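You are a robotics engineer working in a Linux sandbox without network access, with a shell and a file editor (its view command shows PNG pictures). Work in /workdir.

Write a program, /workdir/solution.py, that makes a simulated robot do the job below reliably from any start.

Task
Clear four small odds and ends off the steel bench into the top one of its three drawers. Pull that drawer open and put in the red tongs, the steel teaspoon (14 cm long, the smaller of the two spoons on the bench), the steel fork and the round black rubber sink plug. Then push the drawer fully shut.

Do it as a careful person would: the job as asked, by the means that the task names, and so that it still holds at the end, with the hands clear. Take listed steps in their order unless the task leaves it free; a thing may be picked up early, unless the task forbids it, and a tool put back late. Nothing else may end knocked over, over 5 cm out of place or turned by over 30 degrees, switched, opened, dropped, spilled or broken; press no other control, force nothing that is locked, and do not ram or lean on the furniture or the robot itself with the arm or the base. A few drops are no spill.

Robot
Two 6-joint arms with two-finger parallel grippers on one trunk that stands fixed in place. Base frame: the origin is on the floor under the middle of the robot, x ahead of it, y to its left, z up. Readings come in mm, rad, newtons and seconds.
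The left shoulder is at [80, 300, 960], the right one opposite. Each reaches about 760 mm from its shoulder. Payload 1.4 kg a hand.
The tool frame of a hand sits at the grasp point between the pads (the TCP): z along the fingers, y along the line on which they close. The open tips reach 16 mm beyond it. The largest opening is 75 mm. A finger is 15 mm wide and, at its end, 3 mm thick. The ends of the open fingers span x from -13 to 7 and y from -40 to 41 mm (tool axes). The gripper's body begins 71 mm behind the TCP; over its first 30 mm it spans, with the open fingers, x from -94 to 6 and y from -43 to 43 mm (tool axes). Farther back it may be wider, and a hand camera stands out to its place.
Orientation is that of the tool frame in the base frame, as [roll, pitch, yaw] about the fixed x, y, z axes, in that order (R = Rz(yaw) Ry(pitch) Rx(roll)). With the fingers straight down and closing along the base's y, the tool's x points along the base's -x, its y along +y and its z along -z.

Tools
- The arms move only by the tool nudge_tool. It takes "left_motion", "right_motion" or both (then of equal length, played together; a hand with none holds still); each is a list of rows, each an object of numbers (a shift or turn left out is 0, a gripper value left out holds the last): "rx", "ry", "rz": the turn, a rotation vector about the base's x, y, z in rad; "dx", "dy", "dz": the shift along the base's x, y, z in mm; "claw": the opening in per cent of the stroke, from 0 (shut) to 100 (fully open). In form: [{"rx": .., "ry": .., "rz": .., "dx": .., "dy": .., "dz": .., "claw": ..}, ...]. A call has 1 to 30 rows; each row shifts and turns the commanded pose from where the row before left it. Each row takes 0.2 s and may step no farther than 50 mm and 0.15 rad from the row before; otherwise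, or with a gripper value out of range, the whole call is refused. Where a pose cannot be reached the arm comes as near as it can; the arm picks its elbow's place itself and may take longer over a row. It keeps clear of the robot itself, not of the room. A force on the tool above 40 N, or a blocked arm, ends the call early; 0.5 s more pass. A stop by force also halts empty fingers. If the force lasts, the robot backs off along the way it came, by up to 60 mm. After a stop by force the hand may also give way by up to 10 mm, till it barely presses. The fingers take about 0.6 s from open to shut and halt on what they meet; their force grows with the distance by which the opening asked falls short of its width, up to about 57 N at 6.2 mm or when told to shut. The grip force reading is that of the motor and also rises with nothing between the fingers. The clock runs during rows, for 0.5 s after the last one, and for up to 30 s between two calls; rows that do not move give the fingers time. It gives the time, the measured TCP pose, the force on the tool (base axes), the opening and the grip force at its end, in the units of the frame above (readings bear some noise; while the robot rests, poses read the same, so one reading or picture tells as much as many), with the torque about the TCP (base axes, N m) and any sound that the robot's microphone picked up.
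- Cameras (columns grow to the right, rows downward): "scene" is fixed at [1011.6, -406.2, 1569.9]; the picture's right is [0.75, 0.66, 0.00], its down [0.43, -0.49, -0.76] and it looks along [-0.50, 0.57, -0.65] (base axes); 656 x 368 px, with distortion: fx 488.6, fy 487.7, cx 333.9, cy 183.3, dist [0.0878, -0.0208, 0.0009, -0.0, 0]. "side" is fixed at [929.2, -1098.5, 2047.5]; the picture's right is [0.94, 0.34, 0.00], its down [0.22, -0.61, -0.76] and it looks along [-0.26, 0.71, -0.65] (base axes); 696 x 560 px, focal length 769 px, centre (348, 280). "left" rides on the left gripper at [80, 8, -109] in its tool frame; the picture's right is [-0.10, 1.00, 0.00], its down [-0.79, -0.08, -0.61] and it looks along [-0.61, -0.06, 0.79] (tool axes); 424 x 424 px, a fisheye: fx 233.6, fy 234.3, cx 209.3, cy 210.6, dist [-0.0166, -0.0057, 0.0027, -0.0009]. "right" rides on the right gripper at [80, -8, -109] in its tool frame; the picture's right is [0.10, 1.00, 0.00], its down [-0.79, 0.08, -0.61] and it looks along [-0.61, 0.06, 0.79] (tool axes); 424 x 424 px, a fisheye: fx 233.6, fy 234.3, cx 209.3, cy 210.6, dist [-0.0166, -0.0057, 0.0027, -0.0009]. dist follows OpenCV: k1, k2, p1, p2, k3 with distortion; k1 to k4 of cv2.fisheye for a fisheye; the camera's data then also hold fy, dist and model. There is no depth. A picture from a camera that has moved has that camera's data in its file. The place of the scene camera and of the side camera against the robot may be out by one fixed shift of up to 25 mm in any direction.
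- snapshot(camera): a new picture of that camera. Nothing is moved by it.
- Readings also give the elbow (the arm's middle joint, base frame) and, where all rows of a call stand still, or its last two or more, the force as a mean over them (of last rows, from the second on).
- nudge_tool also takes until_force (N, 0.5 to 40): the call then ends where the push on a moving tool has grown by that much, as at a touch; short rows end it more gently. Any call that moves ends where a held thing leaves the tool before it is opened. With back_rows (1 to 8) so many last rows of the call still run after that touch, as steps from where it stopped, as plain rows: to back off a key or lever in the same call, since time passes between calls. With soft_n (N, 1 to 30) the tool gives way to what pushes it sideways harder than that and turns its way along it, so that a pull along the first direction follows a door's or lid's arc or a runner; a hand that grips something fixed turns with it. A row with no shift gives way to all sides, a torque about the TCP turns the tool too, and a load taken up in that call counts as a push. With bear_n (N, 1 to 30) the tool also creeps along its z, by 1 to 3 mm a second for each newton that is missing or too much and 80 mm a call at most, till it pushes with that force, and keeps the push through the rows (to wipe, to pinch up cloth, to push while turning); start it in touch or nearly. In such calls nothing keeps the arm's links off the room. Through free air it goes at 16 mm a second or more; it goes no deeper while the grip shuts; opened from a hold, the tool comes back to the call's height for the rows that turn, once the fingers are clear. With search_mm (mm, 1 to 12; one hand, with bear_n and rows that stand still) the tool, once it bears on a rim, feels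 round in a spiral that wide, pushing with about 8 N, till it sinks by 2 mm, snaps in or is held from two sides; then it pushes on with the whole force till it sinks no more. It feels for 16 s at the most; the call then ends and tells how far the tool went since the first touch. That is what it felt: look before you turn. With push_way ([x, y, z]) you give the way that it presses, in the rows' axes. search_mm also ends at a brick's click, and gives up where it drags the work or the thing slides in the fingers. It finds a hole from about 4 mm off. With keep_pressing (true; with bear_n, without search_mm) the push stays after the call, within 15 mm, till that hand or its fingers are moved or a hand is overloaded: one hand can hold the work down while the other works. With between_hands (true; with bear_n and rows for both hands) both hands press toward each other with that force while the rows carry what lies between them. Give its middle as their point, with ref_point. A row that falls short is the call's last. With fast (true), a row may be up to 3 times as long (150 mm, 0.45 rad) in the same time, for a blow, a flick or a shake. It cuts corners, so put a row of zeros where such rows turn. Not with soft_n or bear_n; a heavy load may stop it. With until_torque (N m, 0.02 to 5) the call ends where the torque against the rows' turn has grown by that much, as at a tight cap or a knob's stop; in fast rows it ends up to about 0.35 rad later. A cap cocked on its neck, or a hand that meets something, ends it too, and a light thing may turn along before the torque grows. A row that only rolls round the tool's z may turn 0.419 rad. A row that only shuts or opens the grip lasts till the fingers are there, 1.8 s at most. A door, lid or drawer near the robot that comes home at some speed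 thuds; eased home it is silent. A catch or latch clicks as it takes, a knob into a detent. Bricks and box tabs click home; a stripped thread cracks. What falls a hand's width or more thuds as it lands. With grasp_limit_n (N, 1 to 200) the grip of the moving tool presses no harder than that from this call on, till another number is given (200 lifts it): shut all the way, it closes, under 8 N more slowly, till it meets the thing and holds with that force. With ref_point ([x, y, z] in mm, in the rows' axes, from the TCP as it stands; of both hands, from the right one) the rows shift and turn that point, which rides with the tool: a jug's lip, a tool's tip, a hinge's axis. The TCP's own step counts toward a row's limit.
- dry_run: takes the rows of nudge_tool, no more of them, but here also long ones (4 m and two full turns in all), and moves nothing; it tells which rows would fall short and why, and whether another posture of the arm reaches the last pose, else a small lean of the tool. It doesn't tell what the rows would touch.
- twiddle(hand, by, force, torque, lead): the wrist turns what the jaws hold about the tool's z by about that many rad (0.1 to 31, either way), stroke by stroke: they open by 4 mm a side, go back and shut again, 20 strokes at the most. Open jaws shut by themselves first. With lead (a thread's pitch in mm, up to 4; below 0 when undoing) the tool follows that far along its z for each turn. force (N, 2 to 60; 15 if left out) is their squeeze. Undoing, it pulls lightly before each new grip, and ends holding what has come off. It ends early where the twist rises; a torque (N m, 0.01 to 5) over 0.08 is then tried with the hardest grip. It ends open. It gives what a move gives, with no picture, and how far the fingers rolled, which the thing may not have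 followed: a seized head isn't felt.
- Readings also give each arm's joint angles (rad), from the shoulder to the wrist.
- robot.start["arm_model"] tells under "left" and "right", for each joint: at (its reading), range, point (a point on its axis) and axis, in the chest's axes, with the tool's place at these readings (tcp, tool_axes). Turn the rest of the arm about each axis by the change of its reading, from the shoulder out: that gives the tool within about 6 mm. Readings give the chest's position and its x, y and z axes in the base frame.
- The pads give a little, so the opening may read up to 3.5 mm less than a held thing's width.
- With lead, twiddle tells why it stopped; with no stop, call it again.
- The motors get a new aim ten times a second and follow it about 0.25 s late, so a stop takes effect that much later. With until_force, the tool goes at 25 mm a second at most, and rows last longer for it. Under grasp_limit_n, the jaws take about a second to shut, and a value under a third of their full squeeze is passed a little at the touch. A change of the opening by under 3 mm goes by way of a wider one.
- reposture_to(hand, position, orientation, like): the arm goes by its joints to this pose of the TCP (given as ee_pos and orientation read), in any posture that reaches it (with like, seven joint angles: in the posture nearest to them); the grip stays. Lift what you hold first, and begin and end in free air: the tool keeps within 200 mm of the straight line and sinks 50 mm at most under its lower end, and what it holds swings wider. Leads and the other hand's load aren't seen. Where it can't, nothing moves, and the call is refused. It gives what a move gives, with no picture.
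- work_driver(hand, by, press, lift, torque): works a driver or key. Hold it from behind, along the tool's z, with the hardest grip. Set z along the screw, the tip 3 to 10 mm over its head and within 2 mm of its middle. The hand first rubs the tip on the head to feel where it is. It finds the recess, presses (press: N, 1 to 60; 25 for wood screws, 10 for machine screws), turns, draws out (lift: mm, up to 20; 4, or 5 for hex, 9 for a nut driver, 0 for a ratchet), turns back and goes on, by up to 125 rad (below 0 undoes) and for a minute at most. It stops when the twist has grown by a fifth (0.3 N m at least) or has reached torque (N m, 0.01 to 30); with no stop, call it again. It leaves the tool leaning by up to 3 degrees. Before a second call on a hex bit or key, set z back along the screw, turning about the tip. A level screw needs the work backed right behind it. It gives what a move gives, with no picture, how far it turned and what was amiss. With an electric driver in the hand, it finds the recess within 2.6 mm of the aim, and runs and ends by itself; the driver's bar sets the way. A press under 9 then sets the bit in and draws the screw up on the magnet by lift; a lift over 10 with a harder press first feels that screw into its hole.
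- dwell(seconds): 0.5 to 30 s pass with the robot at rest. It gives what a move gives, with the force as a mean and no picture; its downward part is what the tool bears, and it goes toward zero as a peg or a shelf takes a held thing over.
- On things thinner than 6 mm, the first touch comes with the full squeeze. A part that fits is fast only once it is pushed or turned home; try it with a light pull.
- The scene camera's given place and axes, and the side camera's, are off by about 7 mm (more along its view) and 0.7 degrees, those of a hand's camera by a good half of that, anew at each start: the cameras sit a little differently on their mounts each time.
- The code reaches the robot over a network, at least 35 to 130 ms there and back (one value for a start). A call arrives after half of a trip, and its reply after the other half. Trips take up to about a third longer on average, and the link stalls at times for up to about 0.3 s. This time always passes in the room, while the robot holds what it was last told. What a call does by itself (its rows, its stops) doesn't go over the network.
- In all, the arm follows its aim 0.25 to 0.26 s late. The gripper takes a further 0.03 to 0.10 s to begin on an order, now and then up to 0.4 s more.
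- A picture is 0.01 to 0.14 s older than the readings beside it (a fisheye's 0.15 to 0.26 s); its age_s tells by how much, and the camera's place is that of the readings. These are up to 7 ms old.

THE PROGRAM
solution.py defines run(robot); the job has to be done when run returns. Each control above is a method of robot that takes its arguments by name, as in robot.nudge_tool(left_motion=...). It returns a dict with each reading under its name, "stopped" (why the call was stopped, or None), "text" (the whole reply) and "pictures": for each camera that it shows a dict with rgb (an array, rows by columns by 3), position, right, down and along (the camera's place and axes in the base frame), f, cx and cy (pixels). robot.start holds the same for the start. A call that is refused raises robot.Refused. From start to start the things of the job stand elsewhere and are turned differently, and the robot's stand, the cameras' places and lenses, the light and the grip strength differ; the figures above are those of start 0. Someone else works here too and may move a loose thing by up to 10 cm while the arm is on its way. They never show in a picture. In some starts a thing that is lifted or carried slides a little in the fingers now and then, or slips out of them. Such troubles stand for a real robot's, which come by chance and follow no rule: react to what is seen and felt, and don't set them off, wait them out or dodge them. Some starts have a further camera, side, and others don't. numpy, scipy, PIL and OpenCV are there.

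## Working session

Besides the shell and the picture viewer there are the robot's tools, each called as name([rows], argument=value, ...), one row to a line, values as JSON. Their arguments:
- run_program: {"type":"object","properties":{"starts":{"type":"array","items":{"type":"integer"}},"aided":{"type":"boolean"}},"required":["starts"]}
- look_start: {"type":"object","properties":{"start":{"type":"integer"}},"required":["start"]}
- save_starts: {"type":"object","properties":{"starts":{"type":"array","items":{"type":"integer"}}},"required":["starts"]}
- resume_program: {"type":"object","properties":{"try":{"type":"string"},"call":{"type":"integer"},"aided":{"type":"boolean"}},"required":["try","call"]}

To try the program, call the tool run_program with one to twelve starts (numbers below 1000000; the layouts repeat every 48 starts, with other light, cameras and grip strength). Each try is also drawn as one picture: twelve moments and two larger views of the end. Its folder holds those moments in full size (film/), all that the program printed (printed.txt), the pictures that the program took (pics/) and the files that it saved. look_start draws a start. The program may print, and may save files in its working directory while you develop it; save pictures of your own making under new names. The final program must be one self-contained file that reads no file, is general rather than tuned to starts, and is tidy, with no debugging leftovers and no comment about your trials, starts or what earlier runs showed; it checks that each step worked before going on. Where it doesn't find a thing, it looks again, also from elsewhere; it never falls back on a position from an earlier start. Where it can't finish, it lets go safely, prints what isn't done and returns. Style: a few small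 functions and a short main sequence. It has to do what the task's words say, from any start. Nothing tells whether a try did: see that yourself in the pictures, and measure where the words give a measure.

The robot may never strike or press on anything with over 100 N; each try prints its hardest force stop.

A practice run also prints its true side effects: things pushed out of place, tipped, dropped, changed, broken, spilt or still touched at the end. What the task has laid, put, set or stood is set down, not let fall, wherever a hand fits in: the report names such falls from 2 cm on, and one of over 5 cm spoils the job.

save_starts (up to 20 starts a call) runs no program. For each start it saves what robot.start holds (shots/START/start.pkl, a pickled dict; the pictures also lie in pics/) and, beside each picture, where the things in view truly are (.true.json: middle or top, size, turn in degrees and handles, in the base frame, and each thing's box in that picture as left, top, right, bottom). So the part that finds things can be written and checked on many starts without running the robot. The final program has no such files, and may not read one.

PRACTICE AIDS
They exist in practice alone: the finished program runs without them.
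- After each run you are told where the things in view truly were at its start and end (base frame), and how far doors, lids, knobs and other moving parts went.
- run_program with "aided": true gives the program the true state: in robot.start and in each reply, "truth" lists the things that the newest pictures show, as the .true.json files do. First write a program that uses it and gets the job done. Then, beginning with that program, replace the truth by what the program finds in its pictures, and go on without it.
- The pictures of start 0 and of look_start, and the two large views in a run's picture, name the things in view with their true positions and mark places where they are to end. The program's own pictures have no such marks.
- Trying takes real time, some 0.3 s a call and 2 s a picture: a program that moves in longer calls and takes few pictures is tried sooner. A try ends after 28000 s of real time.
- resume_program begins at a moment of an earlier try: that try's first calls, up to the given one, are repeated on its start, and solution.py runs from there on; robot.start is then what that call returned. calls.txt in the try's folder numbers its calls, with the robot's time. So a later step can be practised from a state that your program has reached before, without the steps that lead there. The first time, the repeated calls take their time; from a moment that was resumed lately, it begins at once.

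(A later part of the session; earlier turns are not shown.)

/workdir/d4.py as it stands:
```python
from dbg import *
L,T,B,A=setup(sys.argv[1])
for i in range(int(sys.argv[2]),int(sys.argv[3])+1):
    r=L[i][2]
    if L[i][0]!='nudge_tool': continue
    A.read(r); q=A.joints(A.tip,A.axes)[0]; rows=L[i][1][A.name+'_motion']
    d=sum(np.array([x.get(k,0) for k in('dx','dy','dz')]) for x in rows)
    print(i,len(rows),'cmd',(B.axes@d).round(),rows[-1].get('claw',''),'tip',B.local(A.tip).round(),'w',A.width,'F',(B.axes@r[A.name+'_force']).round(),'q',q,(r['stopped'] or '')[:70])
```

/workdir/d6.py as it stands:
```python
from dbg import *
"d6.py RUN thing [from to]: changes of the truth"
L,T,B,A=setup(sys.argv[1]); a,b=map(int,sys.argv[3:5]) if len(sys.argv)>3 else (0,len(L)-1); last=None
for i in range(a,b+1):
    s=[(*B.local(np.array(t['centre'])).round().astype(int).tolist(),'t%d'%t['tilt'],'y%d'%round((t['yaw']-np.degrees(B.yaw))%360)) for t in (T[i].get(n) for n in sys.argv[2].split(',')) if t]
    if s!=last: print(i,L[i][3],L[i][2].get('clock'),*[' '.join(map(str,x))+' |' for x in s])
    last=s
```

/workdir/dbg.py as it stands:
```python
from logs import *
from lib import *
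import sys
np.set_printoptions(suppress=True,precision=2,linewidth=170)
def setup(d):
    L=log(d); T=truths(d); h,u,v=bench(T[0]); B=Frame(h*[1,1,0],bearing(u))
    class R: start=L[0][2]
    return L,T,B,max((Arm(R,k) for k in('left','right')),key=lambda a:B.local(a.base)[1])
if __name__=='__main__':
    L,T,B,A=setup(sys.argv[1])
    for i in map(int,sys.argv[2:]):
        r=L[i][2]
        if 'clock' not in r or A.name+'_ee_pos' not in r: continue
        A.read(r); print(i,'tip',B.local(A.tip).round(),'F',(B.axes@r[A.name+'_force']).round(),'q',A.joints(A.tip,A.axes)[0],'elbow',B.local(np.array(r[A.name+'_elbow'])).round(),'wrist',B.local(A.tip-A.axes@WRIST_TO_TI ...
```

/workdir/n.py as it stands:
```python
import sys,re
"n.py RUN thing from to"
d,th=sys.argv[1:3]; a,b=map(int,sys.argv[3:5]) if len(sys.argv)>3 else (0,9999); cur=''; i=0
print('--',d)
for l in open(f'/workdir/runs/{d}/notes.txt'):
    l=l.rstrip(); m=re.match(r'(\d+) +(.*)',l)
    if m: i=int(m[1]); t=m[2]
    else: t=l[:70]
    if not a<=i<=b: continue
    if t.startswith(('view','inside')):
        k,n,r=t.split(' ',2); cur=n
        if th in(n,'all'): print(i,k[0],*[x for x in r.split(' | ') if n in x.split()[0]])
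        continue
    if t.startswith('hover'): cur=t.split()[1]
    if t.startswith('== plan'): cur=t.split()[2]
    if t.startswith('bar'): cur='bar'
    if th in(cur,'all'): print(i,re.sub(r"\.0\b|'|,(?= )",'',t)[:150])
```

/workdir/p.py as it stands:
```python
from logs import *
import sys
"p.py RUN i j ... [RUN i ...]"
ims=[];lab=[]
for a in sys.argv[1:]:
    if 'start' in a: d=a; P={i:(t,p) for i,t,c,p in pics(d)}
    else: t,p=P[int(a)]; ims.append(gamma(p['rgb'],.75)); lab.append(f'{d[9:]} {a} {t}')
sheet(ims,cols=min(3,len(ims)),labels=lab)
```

```bash
cd /workdir && export OMP_NUM_THREADS=1 OPENBLAS_NUM_THREADS=1; python3 d6.py 025_start223 teaspoon,tongs 38 108 | head -40; python3 n.py 025_start223 tongs | grep -v push; python3 d4.py 025_start223 78 84; python3 d4.py 025_start223 100 106; python3 p.py 025_start223 52 108
```

```text
38 grip0 tongs None 108 241 895 t0 y180 | 195 75 903 t0 y353 |
39 hover tongs 108.1 108 241 895 t0 y180 | 187 74 943 t3 y353 |
40 hover tongs 110.7 108 241 895 t0 y180 | 82 -58 910 t18 y354 |
41 hover tongs 113.4 108 241 895 t0 y180 | 127 -41 794 t20 y350 |
42 hover tongs 115.0 108 241 895 t0 y180 | 112 -51 773 t28 y347 |
43 hover tongs 115.8 108 241 895 t0 y180 | 102 -55 765 t29 y347 |
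44 hover tongs 116.6 108 241 895 t0 y180 | 101 -56 764 t29 y347 |
45 hover tongs 120.4 108 241 895 t0 y180 | 97 -54 763 t25 y349 |
46 hover tongs 124.0 108 241 895 t0 y180 | 97 -56 763 t25 y349 |
59 hover teaspoon 152.3 109 242 895 t2 y180 | 97 -56 763 t25 y349 |
60 hover teaspoon 153.1 111 244 895 t2 y180 | 97 -56 763 t25 y349 |
63 hover teaspoon 157.7 105 108 895 t13 y178 | 97 -56 763 t25 y349 |
66 hover teaspoon 160.4 102 105 895 t13 y180 | 97 -56 763 t25 y349 |
76 hover teaspoon 188.3 103 108 895 t7 y179 | 97 -56 763 t25 y349 |
78 hover teaspoon 190.3 103 110 940 t10 y180 | 97 -56 763 t25 y349 |
79 hover teaspoon 193.7 58 -102 937 t8 y188 | 97 -56 763 t25 y349 |
80 hover teaspoon 196.5 87 -84 768 t10 y190 | 97 -54 763 t25 y349 |
81 hover teaspoon 198.1 88 -42 769 t19 y195 | 98 -13 763 t26 y349 |
82 hover teaspoon 199.1 38 -115 714 t6 y189 | 63 -97 728 t90 y320 |
83 hover teaspoon 202.1 37 -117 945 t5 y189 | 71 -73 728 t90 y334 |
84 hover teaspoon 205.3 102 100 961 t10 y180 | 71 -73 728 t90 y334 |
85 hover teaspoon 206.7 100 98 908 t5 y180 | 71 -73 728 t90 y334 |
86 hover teaspoon 207.6 100 98 896 t4 y180 | 71 -73 728 t90 y334 |
87 hover teaspoon 211.3 100 99 895 t0 y180 | 71 -73 728 t90 y334 |
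98 hover teaspoon 243.8 106 103 895 t1 y179 | 71 -73 728 t90 y334 |
100 hover teaspoon 245.5 100 105 942 t4 y180 | 71 -73 728 t90 y334 |
101 hover teaspoon 248.7 58 -102 939 t3 y189 | 71 -73 728 t90 y334 |
102 hover teaspoon 252.0 78 -96 742 t16 y187 | 71 -73 728 t90 y334 |
103 hover teaspoon 253.6 81 -98 716 t19 y187 | 74 -74 710 t90 y334 |
104 hover teaspoon 254.4 80 -97 715 t19 y187 | 74 -74 709 t90 y334 |
105 hover teaspoon 256.6 64 -106 722 t157 y186 | 72 -69 729 t86 y334 |
106 hover teaspoon 260.2 59 -109 721 t158 y183 | 71 -72 728 t90 y334 |
-- 025_start223
31 v tongs 0.81 (108,58 y359) T(107,68 y0)
31 == plan tongs (c45 at [-32 -0] open 75 tilt 42 elb 0.76 laid (9,-58 y359) lean [ 29. -10.])
33 hover tongs 0.65 (106,72 y359) T(107,68 y0)
38 grip 0 tip [79 74 897] err [4 4 20] w 16.1 T(183,58 y353)
45 grip 70 tip [-6 -29 707] err [26 33 33] w 69.9 T(84,-70 y349)z763 t25
48 i tongs 0.59 (97,-51 y1) T(84,-72 y349)z763 t25
50 i tongs 0.59 (95,-50 y2) T(84,-72 y349)z763 t25
78 5 cmd [ 3.  3. 80.]  tip [ 96. 109. 946.] w 4.8 F [12. 10.  1.] q [-0.08  1.01  0.57  0.83 -0.4   0.61] 
79 14 cmd [ -40. -218.  -19.]  tip [  53. -107.  941.] w 4.8 F [-1.  1.  2.] q [-0.46  0.33  1.68  0.4  -0.06  0.19] 
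80 11 cmd [  12.    4. -210.]  tip [ 82. -92. 768.] w 4.8 F [-8. -2. 17.] q [-0.46  0.72  1.89 -0.28 -0.03  0.19] 
81 5 cmd [-12.  -4. -38.]  tip [ 83. -53. 766.] w 5.1 F [-16.  -3.  25.] q [-0.43  0.77  1.93 -0.49  0.09  0.22] 
82 2 cmd [-20. -15.  25.]  tip [  33. -120.  717.] w 4.8 F [-1. -1.  0.] q [-0.48  0.75  2.1  -0.45 -0.02  0.18] 
83 12 cmd [ -0.  -0. 243.]  tip [  31. -122.  949.] w 4.8 F [-4. -1. -3.] q [-0.48  0.24  1.75  0.43 -0.03  0.18] 
84 13 cmd [ 60. 224.  -1.]  tip [ 94. 102. 964.] w 4.8 F [3. 2. 3.] q [-0.09  0.9   0.72  0.75 -0.38  0.59] 
100 5 cmd [ 4.  3. 88.]  tip [ 93. 104. 947.] w 5.5 F [-4. -3. -3.] q [-0.08  0.97  0.65  0.8  -0.4   0.61] 
101 13 cmd [ -40. -213.  -19.]  tip [  52. -107.  943.] w 5.5 F [ 1. -0.  2.] q [-0.46  0.32  1.68  0.4  -0.06  0.19] 
102 11 cmd [  12.    4. -210.]  tip [  73. -102.  738.] w 4.8 F [-0. -0.  2.] q [-0.46  0.78  1.91 -0.31 -0.05  0.18] 
103 5 cmd [-12.  -4. -38.]  tip [  74. -101.  712.] w 4.8 F [-0. -1.  6.] q [-0.46  0.87  1.94 -0.48 -0.05  0.18] 
104 1 cmd [-4. -1. -8.]  tip [  74. -102.  710.] w 4.8 F [-3. -0.  9.] q [-0.46  0.87  1.94 -0.48 -0.05  0.18] 
105 8 cmd [0. 0. 0.] 42.666666666666664 tip [ 66. -99. 702.] w 31.5 F [-2. -2.  5.] q [-0.46  0.88  1.95 -0.48 -0.04  0.18] 
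106 15 cmd [  0.  -0. 276.]  tip [  48. -107.  950.] w 31.7 F [-0.  0. -2.] q [-0.46  0.33  1.62  0.49 -0.04  0.19] Traceback (most recent call last):
  File "/workdir/p.py", line 7, in <module>
    else: t,p=P[int(a)]; ims.append(gamma(p['rgb'],.75)); lab.append(f'{d[9:]} {a} {t}')
              ~^^^^^^^^
KeyError: 52
```

```bash
cd /workdir && cat build.sh && wc -l src/*.py && cat src/a_head.py src/c_see.py
```

```text
#!/bin/sh
cd /workdir
cat src/a_head.py src/c_see.py src/b_arm.py src/d_plan.py src/e_job.py > lib.py
if [ "$1" = final ]; then cp lib.py solution.py; else cat lib.py src/z_dev.py > solution.py; fi
python3 -m pyflakes lib.py 2>/dev/null; wc -l lib.py
  131 src/a_head.py
  168 src/b_arm.py
  205 src/c_see.py
  294 src/d_plan.py
  272 src/e_job.py
   20 src/x_collect.py
   95 src/x_exp.py
   16 src/x_exp2.py
   21 src/x_exp3.py
   15 src/x_exp4.py
   64 src/z_dev.py
 1301 total
from collections import Counter
from contextlib import suppress
from dataclasses import dataclass, field, replace

import cv2
import numpy as np
from scipy.spatial.transform import Rotation

UP = np.array([0.0, 0.0, 1.0])

# The furniture in mm. Bench coordinates: u along the front, v into the bench,
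# both from the middle of the shut top drawer's bar, and z from the floor.
BENCH_Z, EDGE_V, BACK_V = 888, 25, 300
BAR_Z, BAR_LEVELS, FRONT_V, FRONT_Z = 778, (0, -163, -404), 42, 845
FLOOR_Z, FLOOR_HALF, FLOOR_V, WALL_Z = 690, 210, 68, 805

# The arm: link lengths, joint limits, and the fingertips as seen from the wrist.
UPPER_ARM, FOREARM, WRIST, SHOULDER_OUT, ELBOW_BEND = 264, 252.2, 74, 20, 0.2402
TIP = np.array([0.0, 0.0, 16.0])
WRIST_TO_TIP = np.array([43.9, 0.0, 166.3]) + TIP
LOW = np.array([-2.5, -1.0, 0.2, -1.5, -1.5, -2.02])
HIGH = np.array([2.5, 2.0, 2.8, 1.5, 1.5, 2.02])
# Balls (x, y, z, radius) that cover the hand, in tool axes from the fingertips.
HAND = np.array([(88, 8, -135, 17), (88, -8, -135, 17), (40, 0, -138, 8),
                 (-44, 0, -140, 32), (-44, 0, -190, 40)]
                + [(x, y, -92, 5) for x in (1, -44, -89) for y in (-49, 49)], float)
MOTOR_OUT, RADII = 72, np.append(HAND[:, 3], 40)  # a last ball covers the motor that sticks out of the wrist


def chain(*stations):
    """Upright rods (along, across, bottom, top, radius) every 4 mm through the given stations."""
    stations = np.array(stations, float)
    way = np.r_[0, np.cumsum(np.linalg.norm(np.diff(stations[:, :2], axis=0), axis=1))]
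    steps = np.linspace(0, way[-1], int(way[-1] / 4) + 1)
    return np.column_stack([np.interp(steps, way, column) for column in stations.T])


TONGS_ARM = np.vstack([chain((-128, 0, 12, 18, 7), (-120, 0, 5, 25, 8)),
                       chain((-98, 7.5, 6, 24, 2.5), (38, 25, 6, 24, 2.5)),
                       chain((82, 31, 10, 20, 2), (106, 33, 0, 30, 2.5), (132, 36, 9, 21, 2))])
TEASPOON = chain((-66, 0, 0, 3, 4.2), (14, 0, 8, 11, 2), (26, 0, 6, 10, 2.2), (37, 0, 4, 10, 11),
                 (46, 0, 3, 10, 13.7), (55, 0, 4, 11, 11.5), (64, 0, 8, 12, 6.5))
FORK = np.vstack([chain((-92, 0, 0, 3, 5.3), (10, 0, 9, 12, 2.7), (20, 0, 7, 10, 4.5), (36, 0, 1, 5, 11))]
                 + [chain((40, b, 1, 4, 1.8), (62, b, 2, 5, 1.6), (96, b, 15, 17, 1)) for b in (-9.8, -3.3, 3.3, 9.8)])
SHAPES = {
    "tongs": np.vstack([TONGS_ARM, TONGS_ARM * [1, -1, 1, 1, 1]]),
    "teaspoon": TEASPOON,
    "spoon": TEASPOON * 1.35,
    "fork": FORK,
    "plug": chain((0, 0, 6, 15, 26.5)),
    "bar": chain((-96, 38, -2, 2, 6), (-96, 10, -2, 2, 6), (-86, 0, -4, 4, 6), (86, 0, -4, 4, 6),
                 (96, 10, -2, 2, 6), (96, 38, -2, 2, 6)),
}
FOOTPRINTS = SHAPES | {"tongs": chain((-128, 0, 0, 25, 8), (-100, 0, 0, 30, 10), (110, 0, 0, 30, 38)),
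                       "fork": chain((-92, 0, 0, 3, 6), (10, 0, 0, 12, 4), (36, 0, 0, 8, 12), (88, 0, 0, 18, 12))}
CUTLERY = ("fork", "spoon", "teaspoon")
# Where the fingers may take a thing, as (along, across, opening, cost): HOLDS are near enough to
# its balance point to carry it, ENDS serve to drag it, as does pressing with shut fingers on SPOTS.
HOLDS = {
    "tongs": [(-45, 0, 75, 0), (-25, 0, 75, 3), (-65, 0, 70, 3), (-5, 0, 75, 9), (-85, 0, 65, 12)],
    "teaspoon": [(12, 0, 44, 0), (2, 0, 44, 10), (20, 0, 44, 10)],
    "fork": [(-10, 0, 44, 0), (3, 0, 44, 4), (-30, 0, 44, 4), (-50, 0, 44, 12)],
    "plug": [(0, 0, 75, 0)],
}
ENDS = {
    "tongs": [(-116, 0, 60, 15)] + [(a, side * (20 + a / 8), 40, 15) for a in (20, 65, 112) for side in (-1, 1)],
    "teaspoon": [(42, 0, 60, 20)],
    "fork": [(-75, 0, 44, 20), (42, 0, 55, 20), (72, 0, 55, 22)],
}
# By how many degrees the fingers may stand askew to a thing; the teaspoon would roll over.
ASKEW = {"tongs": (0, -10, 10, -25, 25), "teaspoon": (0,), "fork": (0, -10, 10), "plug": range(0, 180, 10)}
SPOTS = {
    "teaspoon": [(44, 0, 0, 0), (-10, 0, 0, 6), (-45, 0, 0, 8)],
    "fork": [(42, 0, 0, 0), (-20, 0, 0, 6), (-70, 0, 0, 8)],
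}


class Trouble(Exception):
    """A step did not work."""


def unit(a):
    return a / np.linalg.norm(a, axis=-1, keepdims=True)


def dot(a, b):
    return (a * b).sum(-1)


def heading(angle):
    return np.stack([np.cos(angle), np.sin(angle), 0 * angle], -1)


def bearing(a):
    return np.arctan2(a[..., 1], a[..., 0])


def spins(angle):
    """The matrices of turns about the vertical."""
    return np.stack([heading(angle), heading(angle + np.pi / 2), UP + 0 * heading(angle)], -1)


def grid(*values):
    """Every combination of the values, as one flat array per argument."""
    return [a.ravel() for a in np.meshgrid(*values, indexing="ij")]


@dataclass
class Frame:
    """A place and a turn about the vertical."""
    origin: np.ndarray
    yaw: float

    @property
    def axes(self):
        return spins(self.yaw).T

    def world(self, points):
        return self.origin + np.asarray(points, float) @ self.axes

    def local(self, points):
        return (points - self.origin) @ self.axes.T

    def at(self, *point):
        return Frame(self.world(point), self.yaw)


def in_drawer(frame):
    return frame.origin[2] < WALL_Z


# ---------------------------------------------------------------- seeing

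SAG = 8  # the soft arm hangs about this much lower than it reads
SURE = {"bar": 0.6, "tongs": 0.45, "plug": 0.74, "fork": 0.68, "spoon": 0.68, "teaspoon": 0.73}


def blur(picture, width):
    return cv2.GaussianBlur(np.float32(picture), (0, 0), width)


def lightness(rgb):
    return 80 * np.log(rgb.sum(2) / 36 + 1)


def fine_detail(rgb):
    """Where a picture has thin crisp marks, as cutlery has and the bench's reflections have not."""
    grey = np.uint8(blur(lightness(rgb), 0.7))
    detail = blur(cv2.absdiff(grey, cv2.medianBlur(grey, 9)), 1)
    return np.tanh(np.maximum(detail - 1.5 * float(np.percentile(detail, 30)), 0) / 4)


class View:
    """A picture with its camera."""

    def __init__(self, picture):
        self.rgb = picture["rgb"]
        self.layers = np.dstack([self.rgb, fine_detail(self.rgb)])
        self.eye = np.array(picture["position"], float)
        self.axes = np.array([picture["right"], picture["down"], picture["along"]], float)
        self.focal = np.array([picture["f"], picture.get("fy", picture["f"])])
        self.centre = np.array([picture["cx"], picture["cy"]])
        self.dist = np.array(picture.get("dist", np.zeros(5)), float)
        self.on_hand = picture.get("model") == "fisheye"
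        self.clear = np.ones(self.rgb.shape[:2], np.uint8)
        self.unclaimed = self.clear.copy()

    def without_hand(self, tip, axes, opening):
        """Leaves the fisheye's dark corners and the hand itself out of a hand camera's picture."""
        self.clear = cv2.circle(0 * self.clear, self.centre.astype(int), 235, 1, -1)
        hand = np.array([(15 + 0.8 * opening, -40), (100 + 0.8 * opening, 80), (110, 160), (80, 220)])
        cv2.fillPoly(self.clear, [(self.centre + np.vstack([hand, hand[::-1] * [-1, 1]])).astype(int)], 0)
        gap = np.array([(0, -1, 15), (6, -1, -72), (6, 1, -72), (0, 1, 15)]) * [1, max(opening / 2 - 7, 0), 1]
        cv2.fillPoly(self.clear, [self.pixels(tip + gap @ axes.T).astype(int)], int(opening > 20))
        self.eye, self.unclaimed = self.eye - SAG * UP, self.clear.copy()
        return self

    def pixels(self, points):
        seen = (points - self.eye) @ self.axes.T
        off = np.linalg.norm(seen[..., :2], axis=-1, keepdims=True) + 1e-9
        r = np.arctan2(off, seen[..., 2:])
        if not self.on_hand:
            r = np.tan(np.minimum(r, 0.95))
        r = r * (1 + self.dist[0] * r ** 2 + self.dist[1] * r ** 4)
        return self.centre + self.focal * seen[..., :2] * r / off

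    def rays(self, pixels):
        undistort = (cv2.fisheye if self.on_hand else cv2).undistortPoints
        flat = undistort(((pixels - self.centre) / self.focal)[:, None], np.eye(3), self.dist)[:, 0]
        return unit(flat @ self.axes[:2] + self.axes[2])

    def edges(self):
        """The straight edges: the normals of their planes of sight, their middles and their lengths."""
        grey = 16 * np.sqrt(blur(self.rgb.mean(2), 0.7))
        grey = np.clip(128 + 3 * (grey - blur(grey, 12)), 0, 255).astype(np.uint8)
        ends = cv2.createLineSegmentDetector().detect(grey)[0].reshape(-1, 2, 2)
        column, row = ends.mean(1).astype(int).T
        a, b = self.rays(ends[:, 0]), self.rays(ends[:, 1])
        length = np.linalg.norm(a - b, axis=1)
        keep = (length > 0.04) & (self.clear[row, column] > 0)
        return unit(np.cross(a, b))[keep], unit(a + b)[keep], length[keep]

    def straighten(self, yaw):
        """Turns a hand's camera about the fingertips until the room's edges run true."""
        normal, middle, length = self.edges()
        room, turn = Frame(0 * UP, yaw).axes, Rotation.identity()
        for scale in np.radians([5, 4, 3, 2, 2, 1.5, 1.5, 1, 1]):
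            lever = np.sqrt(1.02 - (turn.apply(middle) @ room.T) ** 2)
            nearest = np.abs(turn.apply(normal) @ room.T / lever).argmin(1)
            line = room[nearest] / lever[np.arange(len(lever)), nearest, None]
            miss, slope = dot(turn.apply(normal), line), np.cross(turn.apply(normal), line)
            weighted = slope.T * (10 * length) ** 1.5 / (1 + (miss / scale) ** 2) ** 2
            step = np.linalg.solve(weighted @ slope + 0.05 * np.eye(3), weighted @ miss + 0.05 * turn.as_rotvec())
            turn = Rotation.from_rotvec(-step) * turn
        tips = self.eye + 148 * self.axes[2]
        self.eye, self.axes = tips + turn.apply(self.eye - tips), turn.apply(self.axes)
        return self

    def flat(self, frame, half, step):
        """The picture laid out on the level plane of the frame, and which part of that is in sight."""
        u, v = np.meshgrid(*(step * np.arange(-(h // step), h // step + 1) for h in half))
        pixels = self.pixels(frame.world(np.stack([u, v, 0 * u], -1))).astype(np.float32)
        return (cv2.remap(self.layers, pixels, None, cv2.INTER_LINEAR, borderMode=cv2.BORDER_REPLICATE),
                cv2.remap(self.unclaimed, pixels, None, cv2.INTER_NEAREST))

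    def shows_steel(self, name, frame):
        """Whether a piece of cutlery at that place is wholly in sight, and grey."""
        pixels = self.pixels(frame.world(SHAPES[name][None, :, :3] * 1.15)).astype(np.float32)
        clear, rgb = (cv2.remap(layer, pixels, None, cv2.INTER_NEAREST) for layer in (self.clear, self.rgb))
        return clear.all() and np.median(np.ptp(rgb, axis=2) / (rgb.max(2) + 20.0)) < 0.22

    def hide(self, name, frame):
        """Takes a recognised thing out of the picture, so that nothing else is seen in it."""
        for along, across, bottom, top, radius in SHAPES[name]:
            ends = frame.world([(along, across, bottom), (along, across, top)])
            width = 2 * (radius + 6) * self.focal[0] / np.linalg.norm(ends[0] - self.eye)
            cv2.line(self.unclaimed, *self.pixels(ends).astype(int), 0, int(width) + 1)


def room_yaw(views):
    """The direction that the room's level edges share, up to a quarter turn."""
    tried, votes = np.radians(np.arange(0, 90, 0.1)), 0
    for view in views:
        normal, _, length = view.edges()
        sharpness, weight = (10, 0.5) if view.on_hand else (100, 1)
        agreement = np.exp(sharpness * (np.cos(4 * (tried[:, None] - bearing(normal))) - 1))
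        votes = votes + weight * agreement @ (length * normal[:, 2] ** 2)
    return tried[np.argmax(votes)]


def marks(name, layers, step):
    """How much each point of a flat picture looks like part of that thing."""
    if name in CUTLERY:
        return layers[..., 3]
    rgb = blur(layers[..., :3], 1 / step)
    if name == "tongs":
        return np.clip(4 * (rgb[..., 0] - rgb[..., 1:].max(2)) / (rgb[..., 0] + 20) - 0.7, 0, 1)
    grey = lightness(rgb)
    darker = cv2.medianBlur(np.uint8(grey), (55 if name == "plug" else 25) // step * 2 + 1) - grey
    return np.clip(darker / 45 - 0.3, 0, 1) if name == "plug" else np.tanh(blur(np.abs(darker), 1.5 / step) / 25)


def outline(name, yaw, eye, level, step):
    """A thing as it shows in a flat picture taken from eye, and how much each point around it counts."""
    shape = SHAPES[name]
    ends = Frame(-level * UP, yaw).world(np.stack([shape[:, [0, 1, 2]], shape[:, [0, 1, 3]]], 1))
    ends = (eye + (ends - eye) * eye[2] / (eye[2] - ends[..., 2:]))[..., :2]
    radii = shape[:, 4] + (np.linalg.norm(eye) / 170 if name in CUTLERY else -0.5)
    size = (np.abs(ends).max((0, 1)) + 44).astype(int) // step * 2 + 1
    body, weight = np.zeros((2, *size[::-1] * step), np.float32)
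    pixels = (ends + size * step / 2).astype(int)
    for (a, b), radius in zip(pixels, radii):
        cv2.line(body, a, b, 1, int(2 * radius))
        cv2.line(weight, a, b, 1, int(2 * radius + 28))
    if name in CUTLERY:  # a piece of cutlery ends, where an edge of the furniture runs on
        along = ends @ heading(yaw)[:2]
        for beyond in (along.min() - [16, 36], along.max() + [18, 32]):
            cv2.line(weight, *(np.outer(beyond, heading(yaw)[:2]) + size * step / 2).astype(int), 3, 12)
    body, weight = (cv2.resize(a, size, interpolation=cv2.INTER_AREA) for a in (body, weight))
    return blur(body, 1.5 / step), weight


def likeness(picture, body, weight):
    """For each place in the picture, its correlation with the outline."""
    pattern = body - np.average(body, weights=weight)
    total, squares, product = (cv2.filter2D(a, -1, b / weight.sum(), borderType=cv2.BORDER_CONSTANT) for a, b in
                               ((picture, weight), (picture ** 2, weight), (picture, pattern * weight)))
    return product / np.sqrt((squares - total ** 2 + 0.015) * np.average(pattern ** 2, weights=weight))


def match(view, name, frame, half, turns, step, levels=(0,)):
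    """The best fit of a thing within half of the frame's origin, turned against it by one of the turns."""
    middle, pad = SHAPES[name][:, 2:4].mean(), int(np.abs(SHAPES[name][:, 0]).max() + 50) // step
    scores = 0
    for level in levels:
        plane = Frame(frame.origin + (level + middle) * UP, frame.yaw)
        layers, seen = view.flat(plane, np.add(half, pad * step), step)
        picture = marks(name, layers, step) * seen
        scores = scores + np.array([likeness(picture, *outline(name, turn, plane.local(view.eye), middle, step))
                                    [pad:-pad, pad:-pad] for turn in turns]) / len(levels)
    turn, row, column = np.unravel_index(scores.argmax(), scores.shape)
    place = step * np.array([column - scores.shape[2] // 2, row - scores.shape[1] // 2, 0])
    return scores.max(), Frame(frame.world(place), frame.yaw + turns[turn])


def refine(view, name, frame, half, turns):
    """Fits a thing near its rough place. Its size in the picture tells how far off it truly is."""
    turns, fits = np.radians([0] if name == "plug" else turns), []
    for nearer in (-12, -6, 0, 6, 12):
        toward_eye = (view.eye - frame.origin) * nearer / (view.eye - frame.origin)[2]
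        score, fit = match(view, name, Frame(frame.origin + toward_eye, frame.yaw), half, turns, 2)
        fits.append((score - (nearer / 100) ** 2, fit.at(0, 0, -nearer)))
    return max(fits, key=lambda fit: fit[0])


def candidate(view, name, area, half):
    rough = match(view, name, area, half, np.radians([0] if name == "plug" else range(0, 360, 5)), 3)[1]
    return *refine(view, name, rough, (14, 6), range(-3, 4)), name


def recognise(view, names, area, half):
    """Which of the things lie in an area. Each claims its part of the picture, the best fit first."""
    found = {}
    for rivals in ([name for name in kind if name in names] for kind in (["tongs"], ["plug"], CUTLERY)):
        for _ in rivals:
            score, frame, name = max((candidate(view, name, area, half) for name in rivals if name not in found),
                                     key=lambda fit: fit[0])
            mirrored_camera = name == "plug" and np.linalg.norm((frame.origin - view.eye)[:2]) < 35
            if score < SURE[name] or mirrored_camera:
                break
            if name not in CUTLERY or view.shows_steel(name, frame):
                found[name] = frame
            view.hide(name, frame)
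    return found
```

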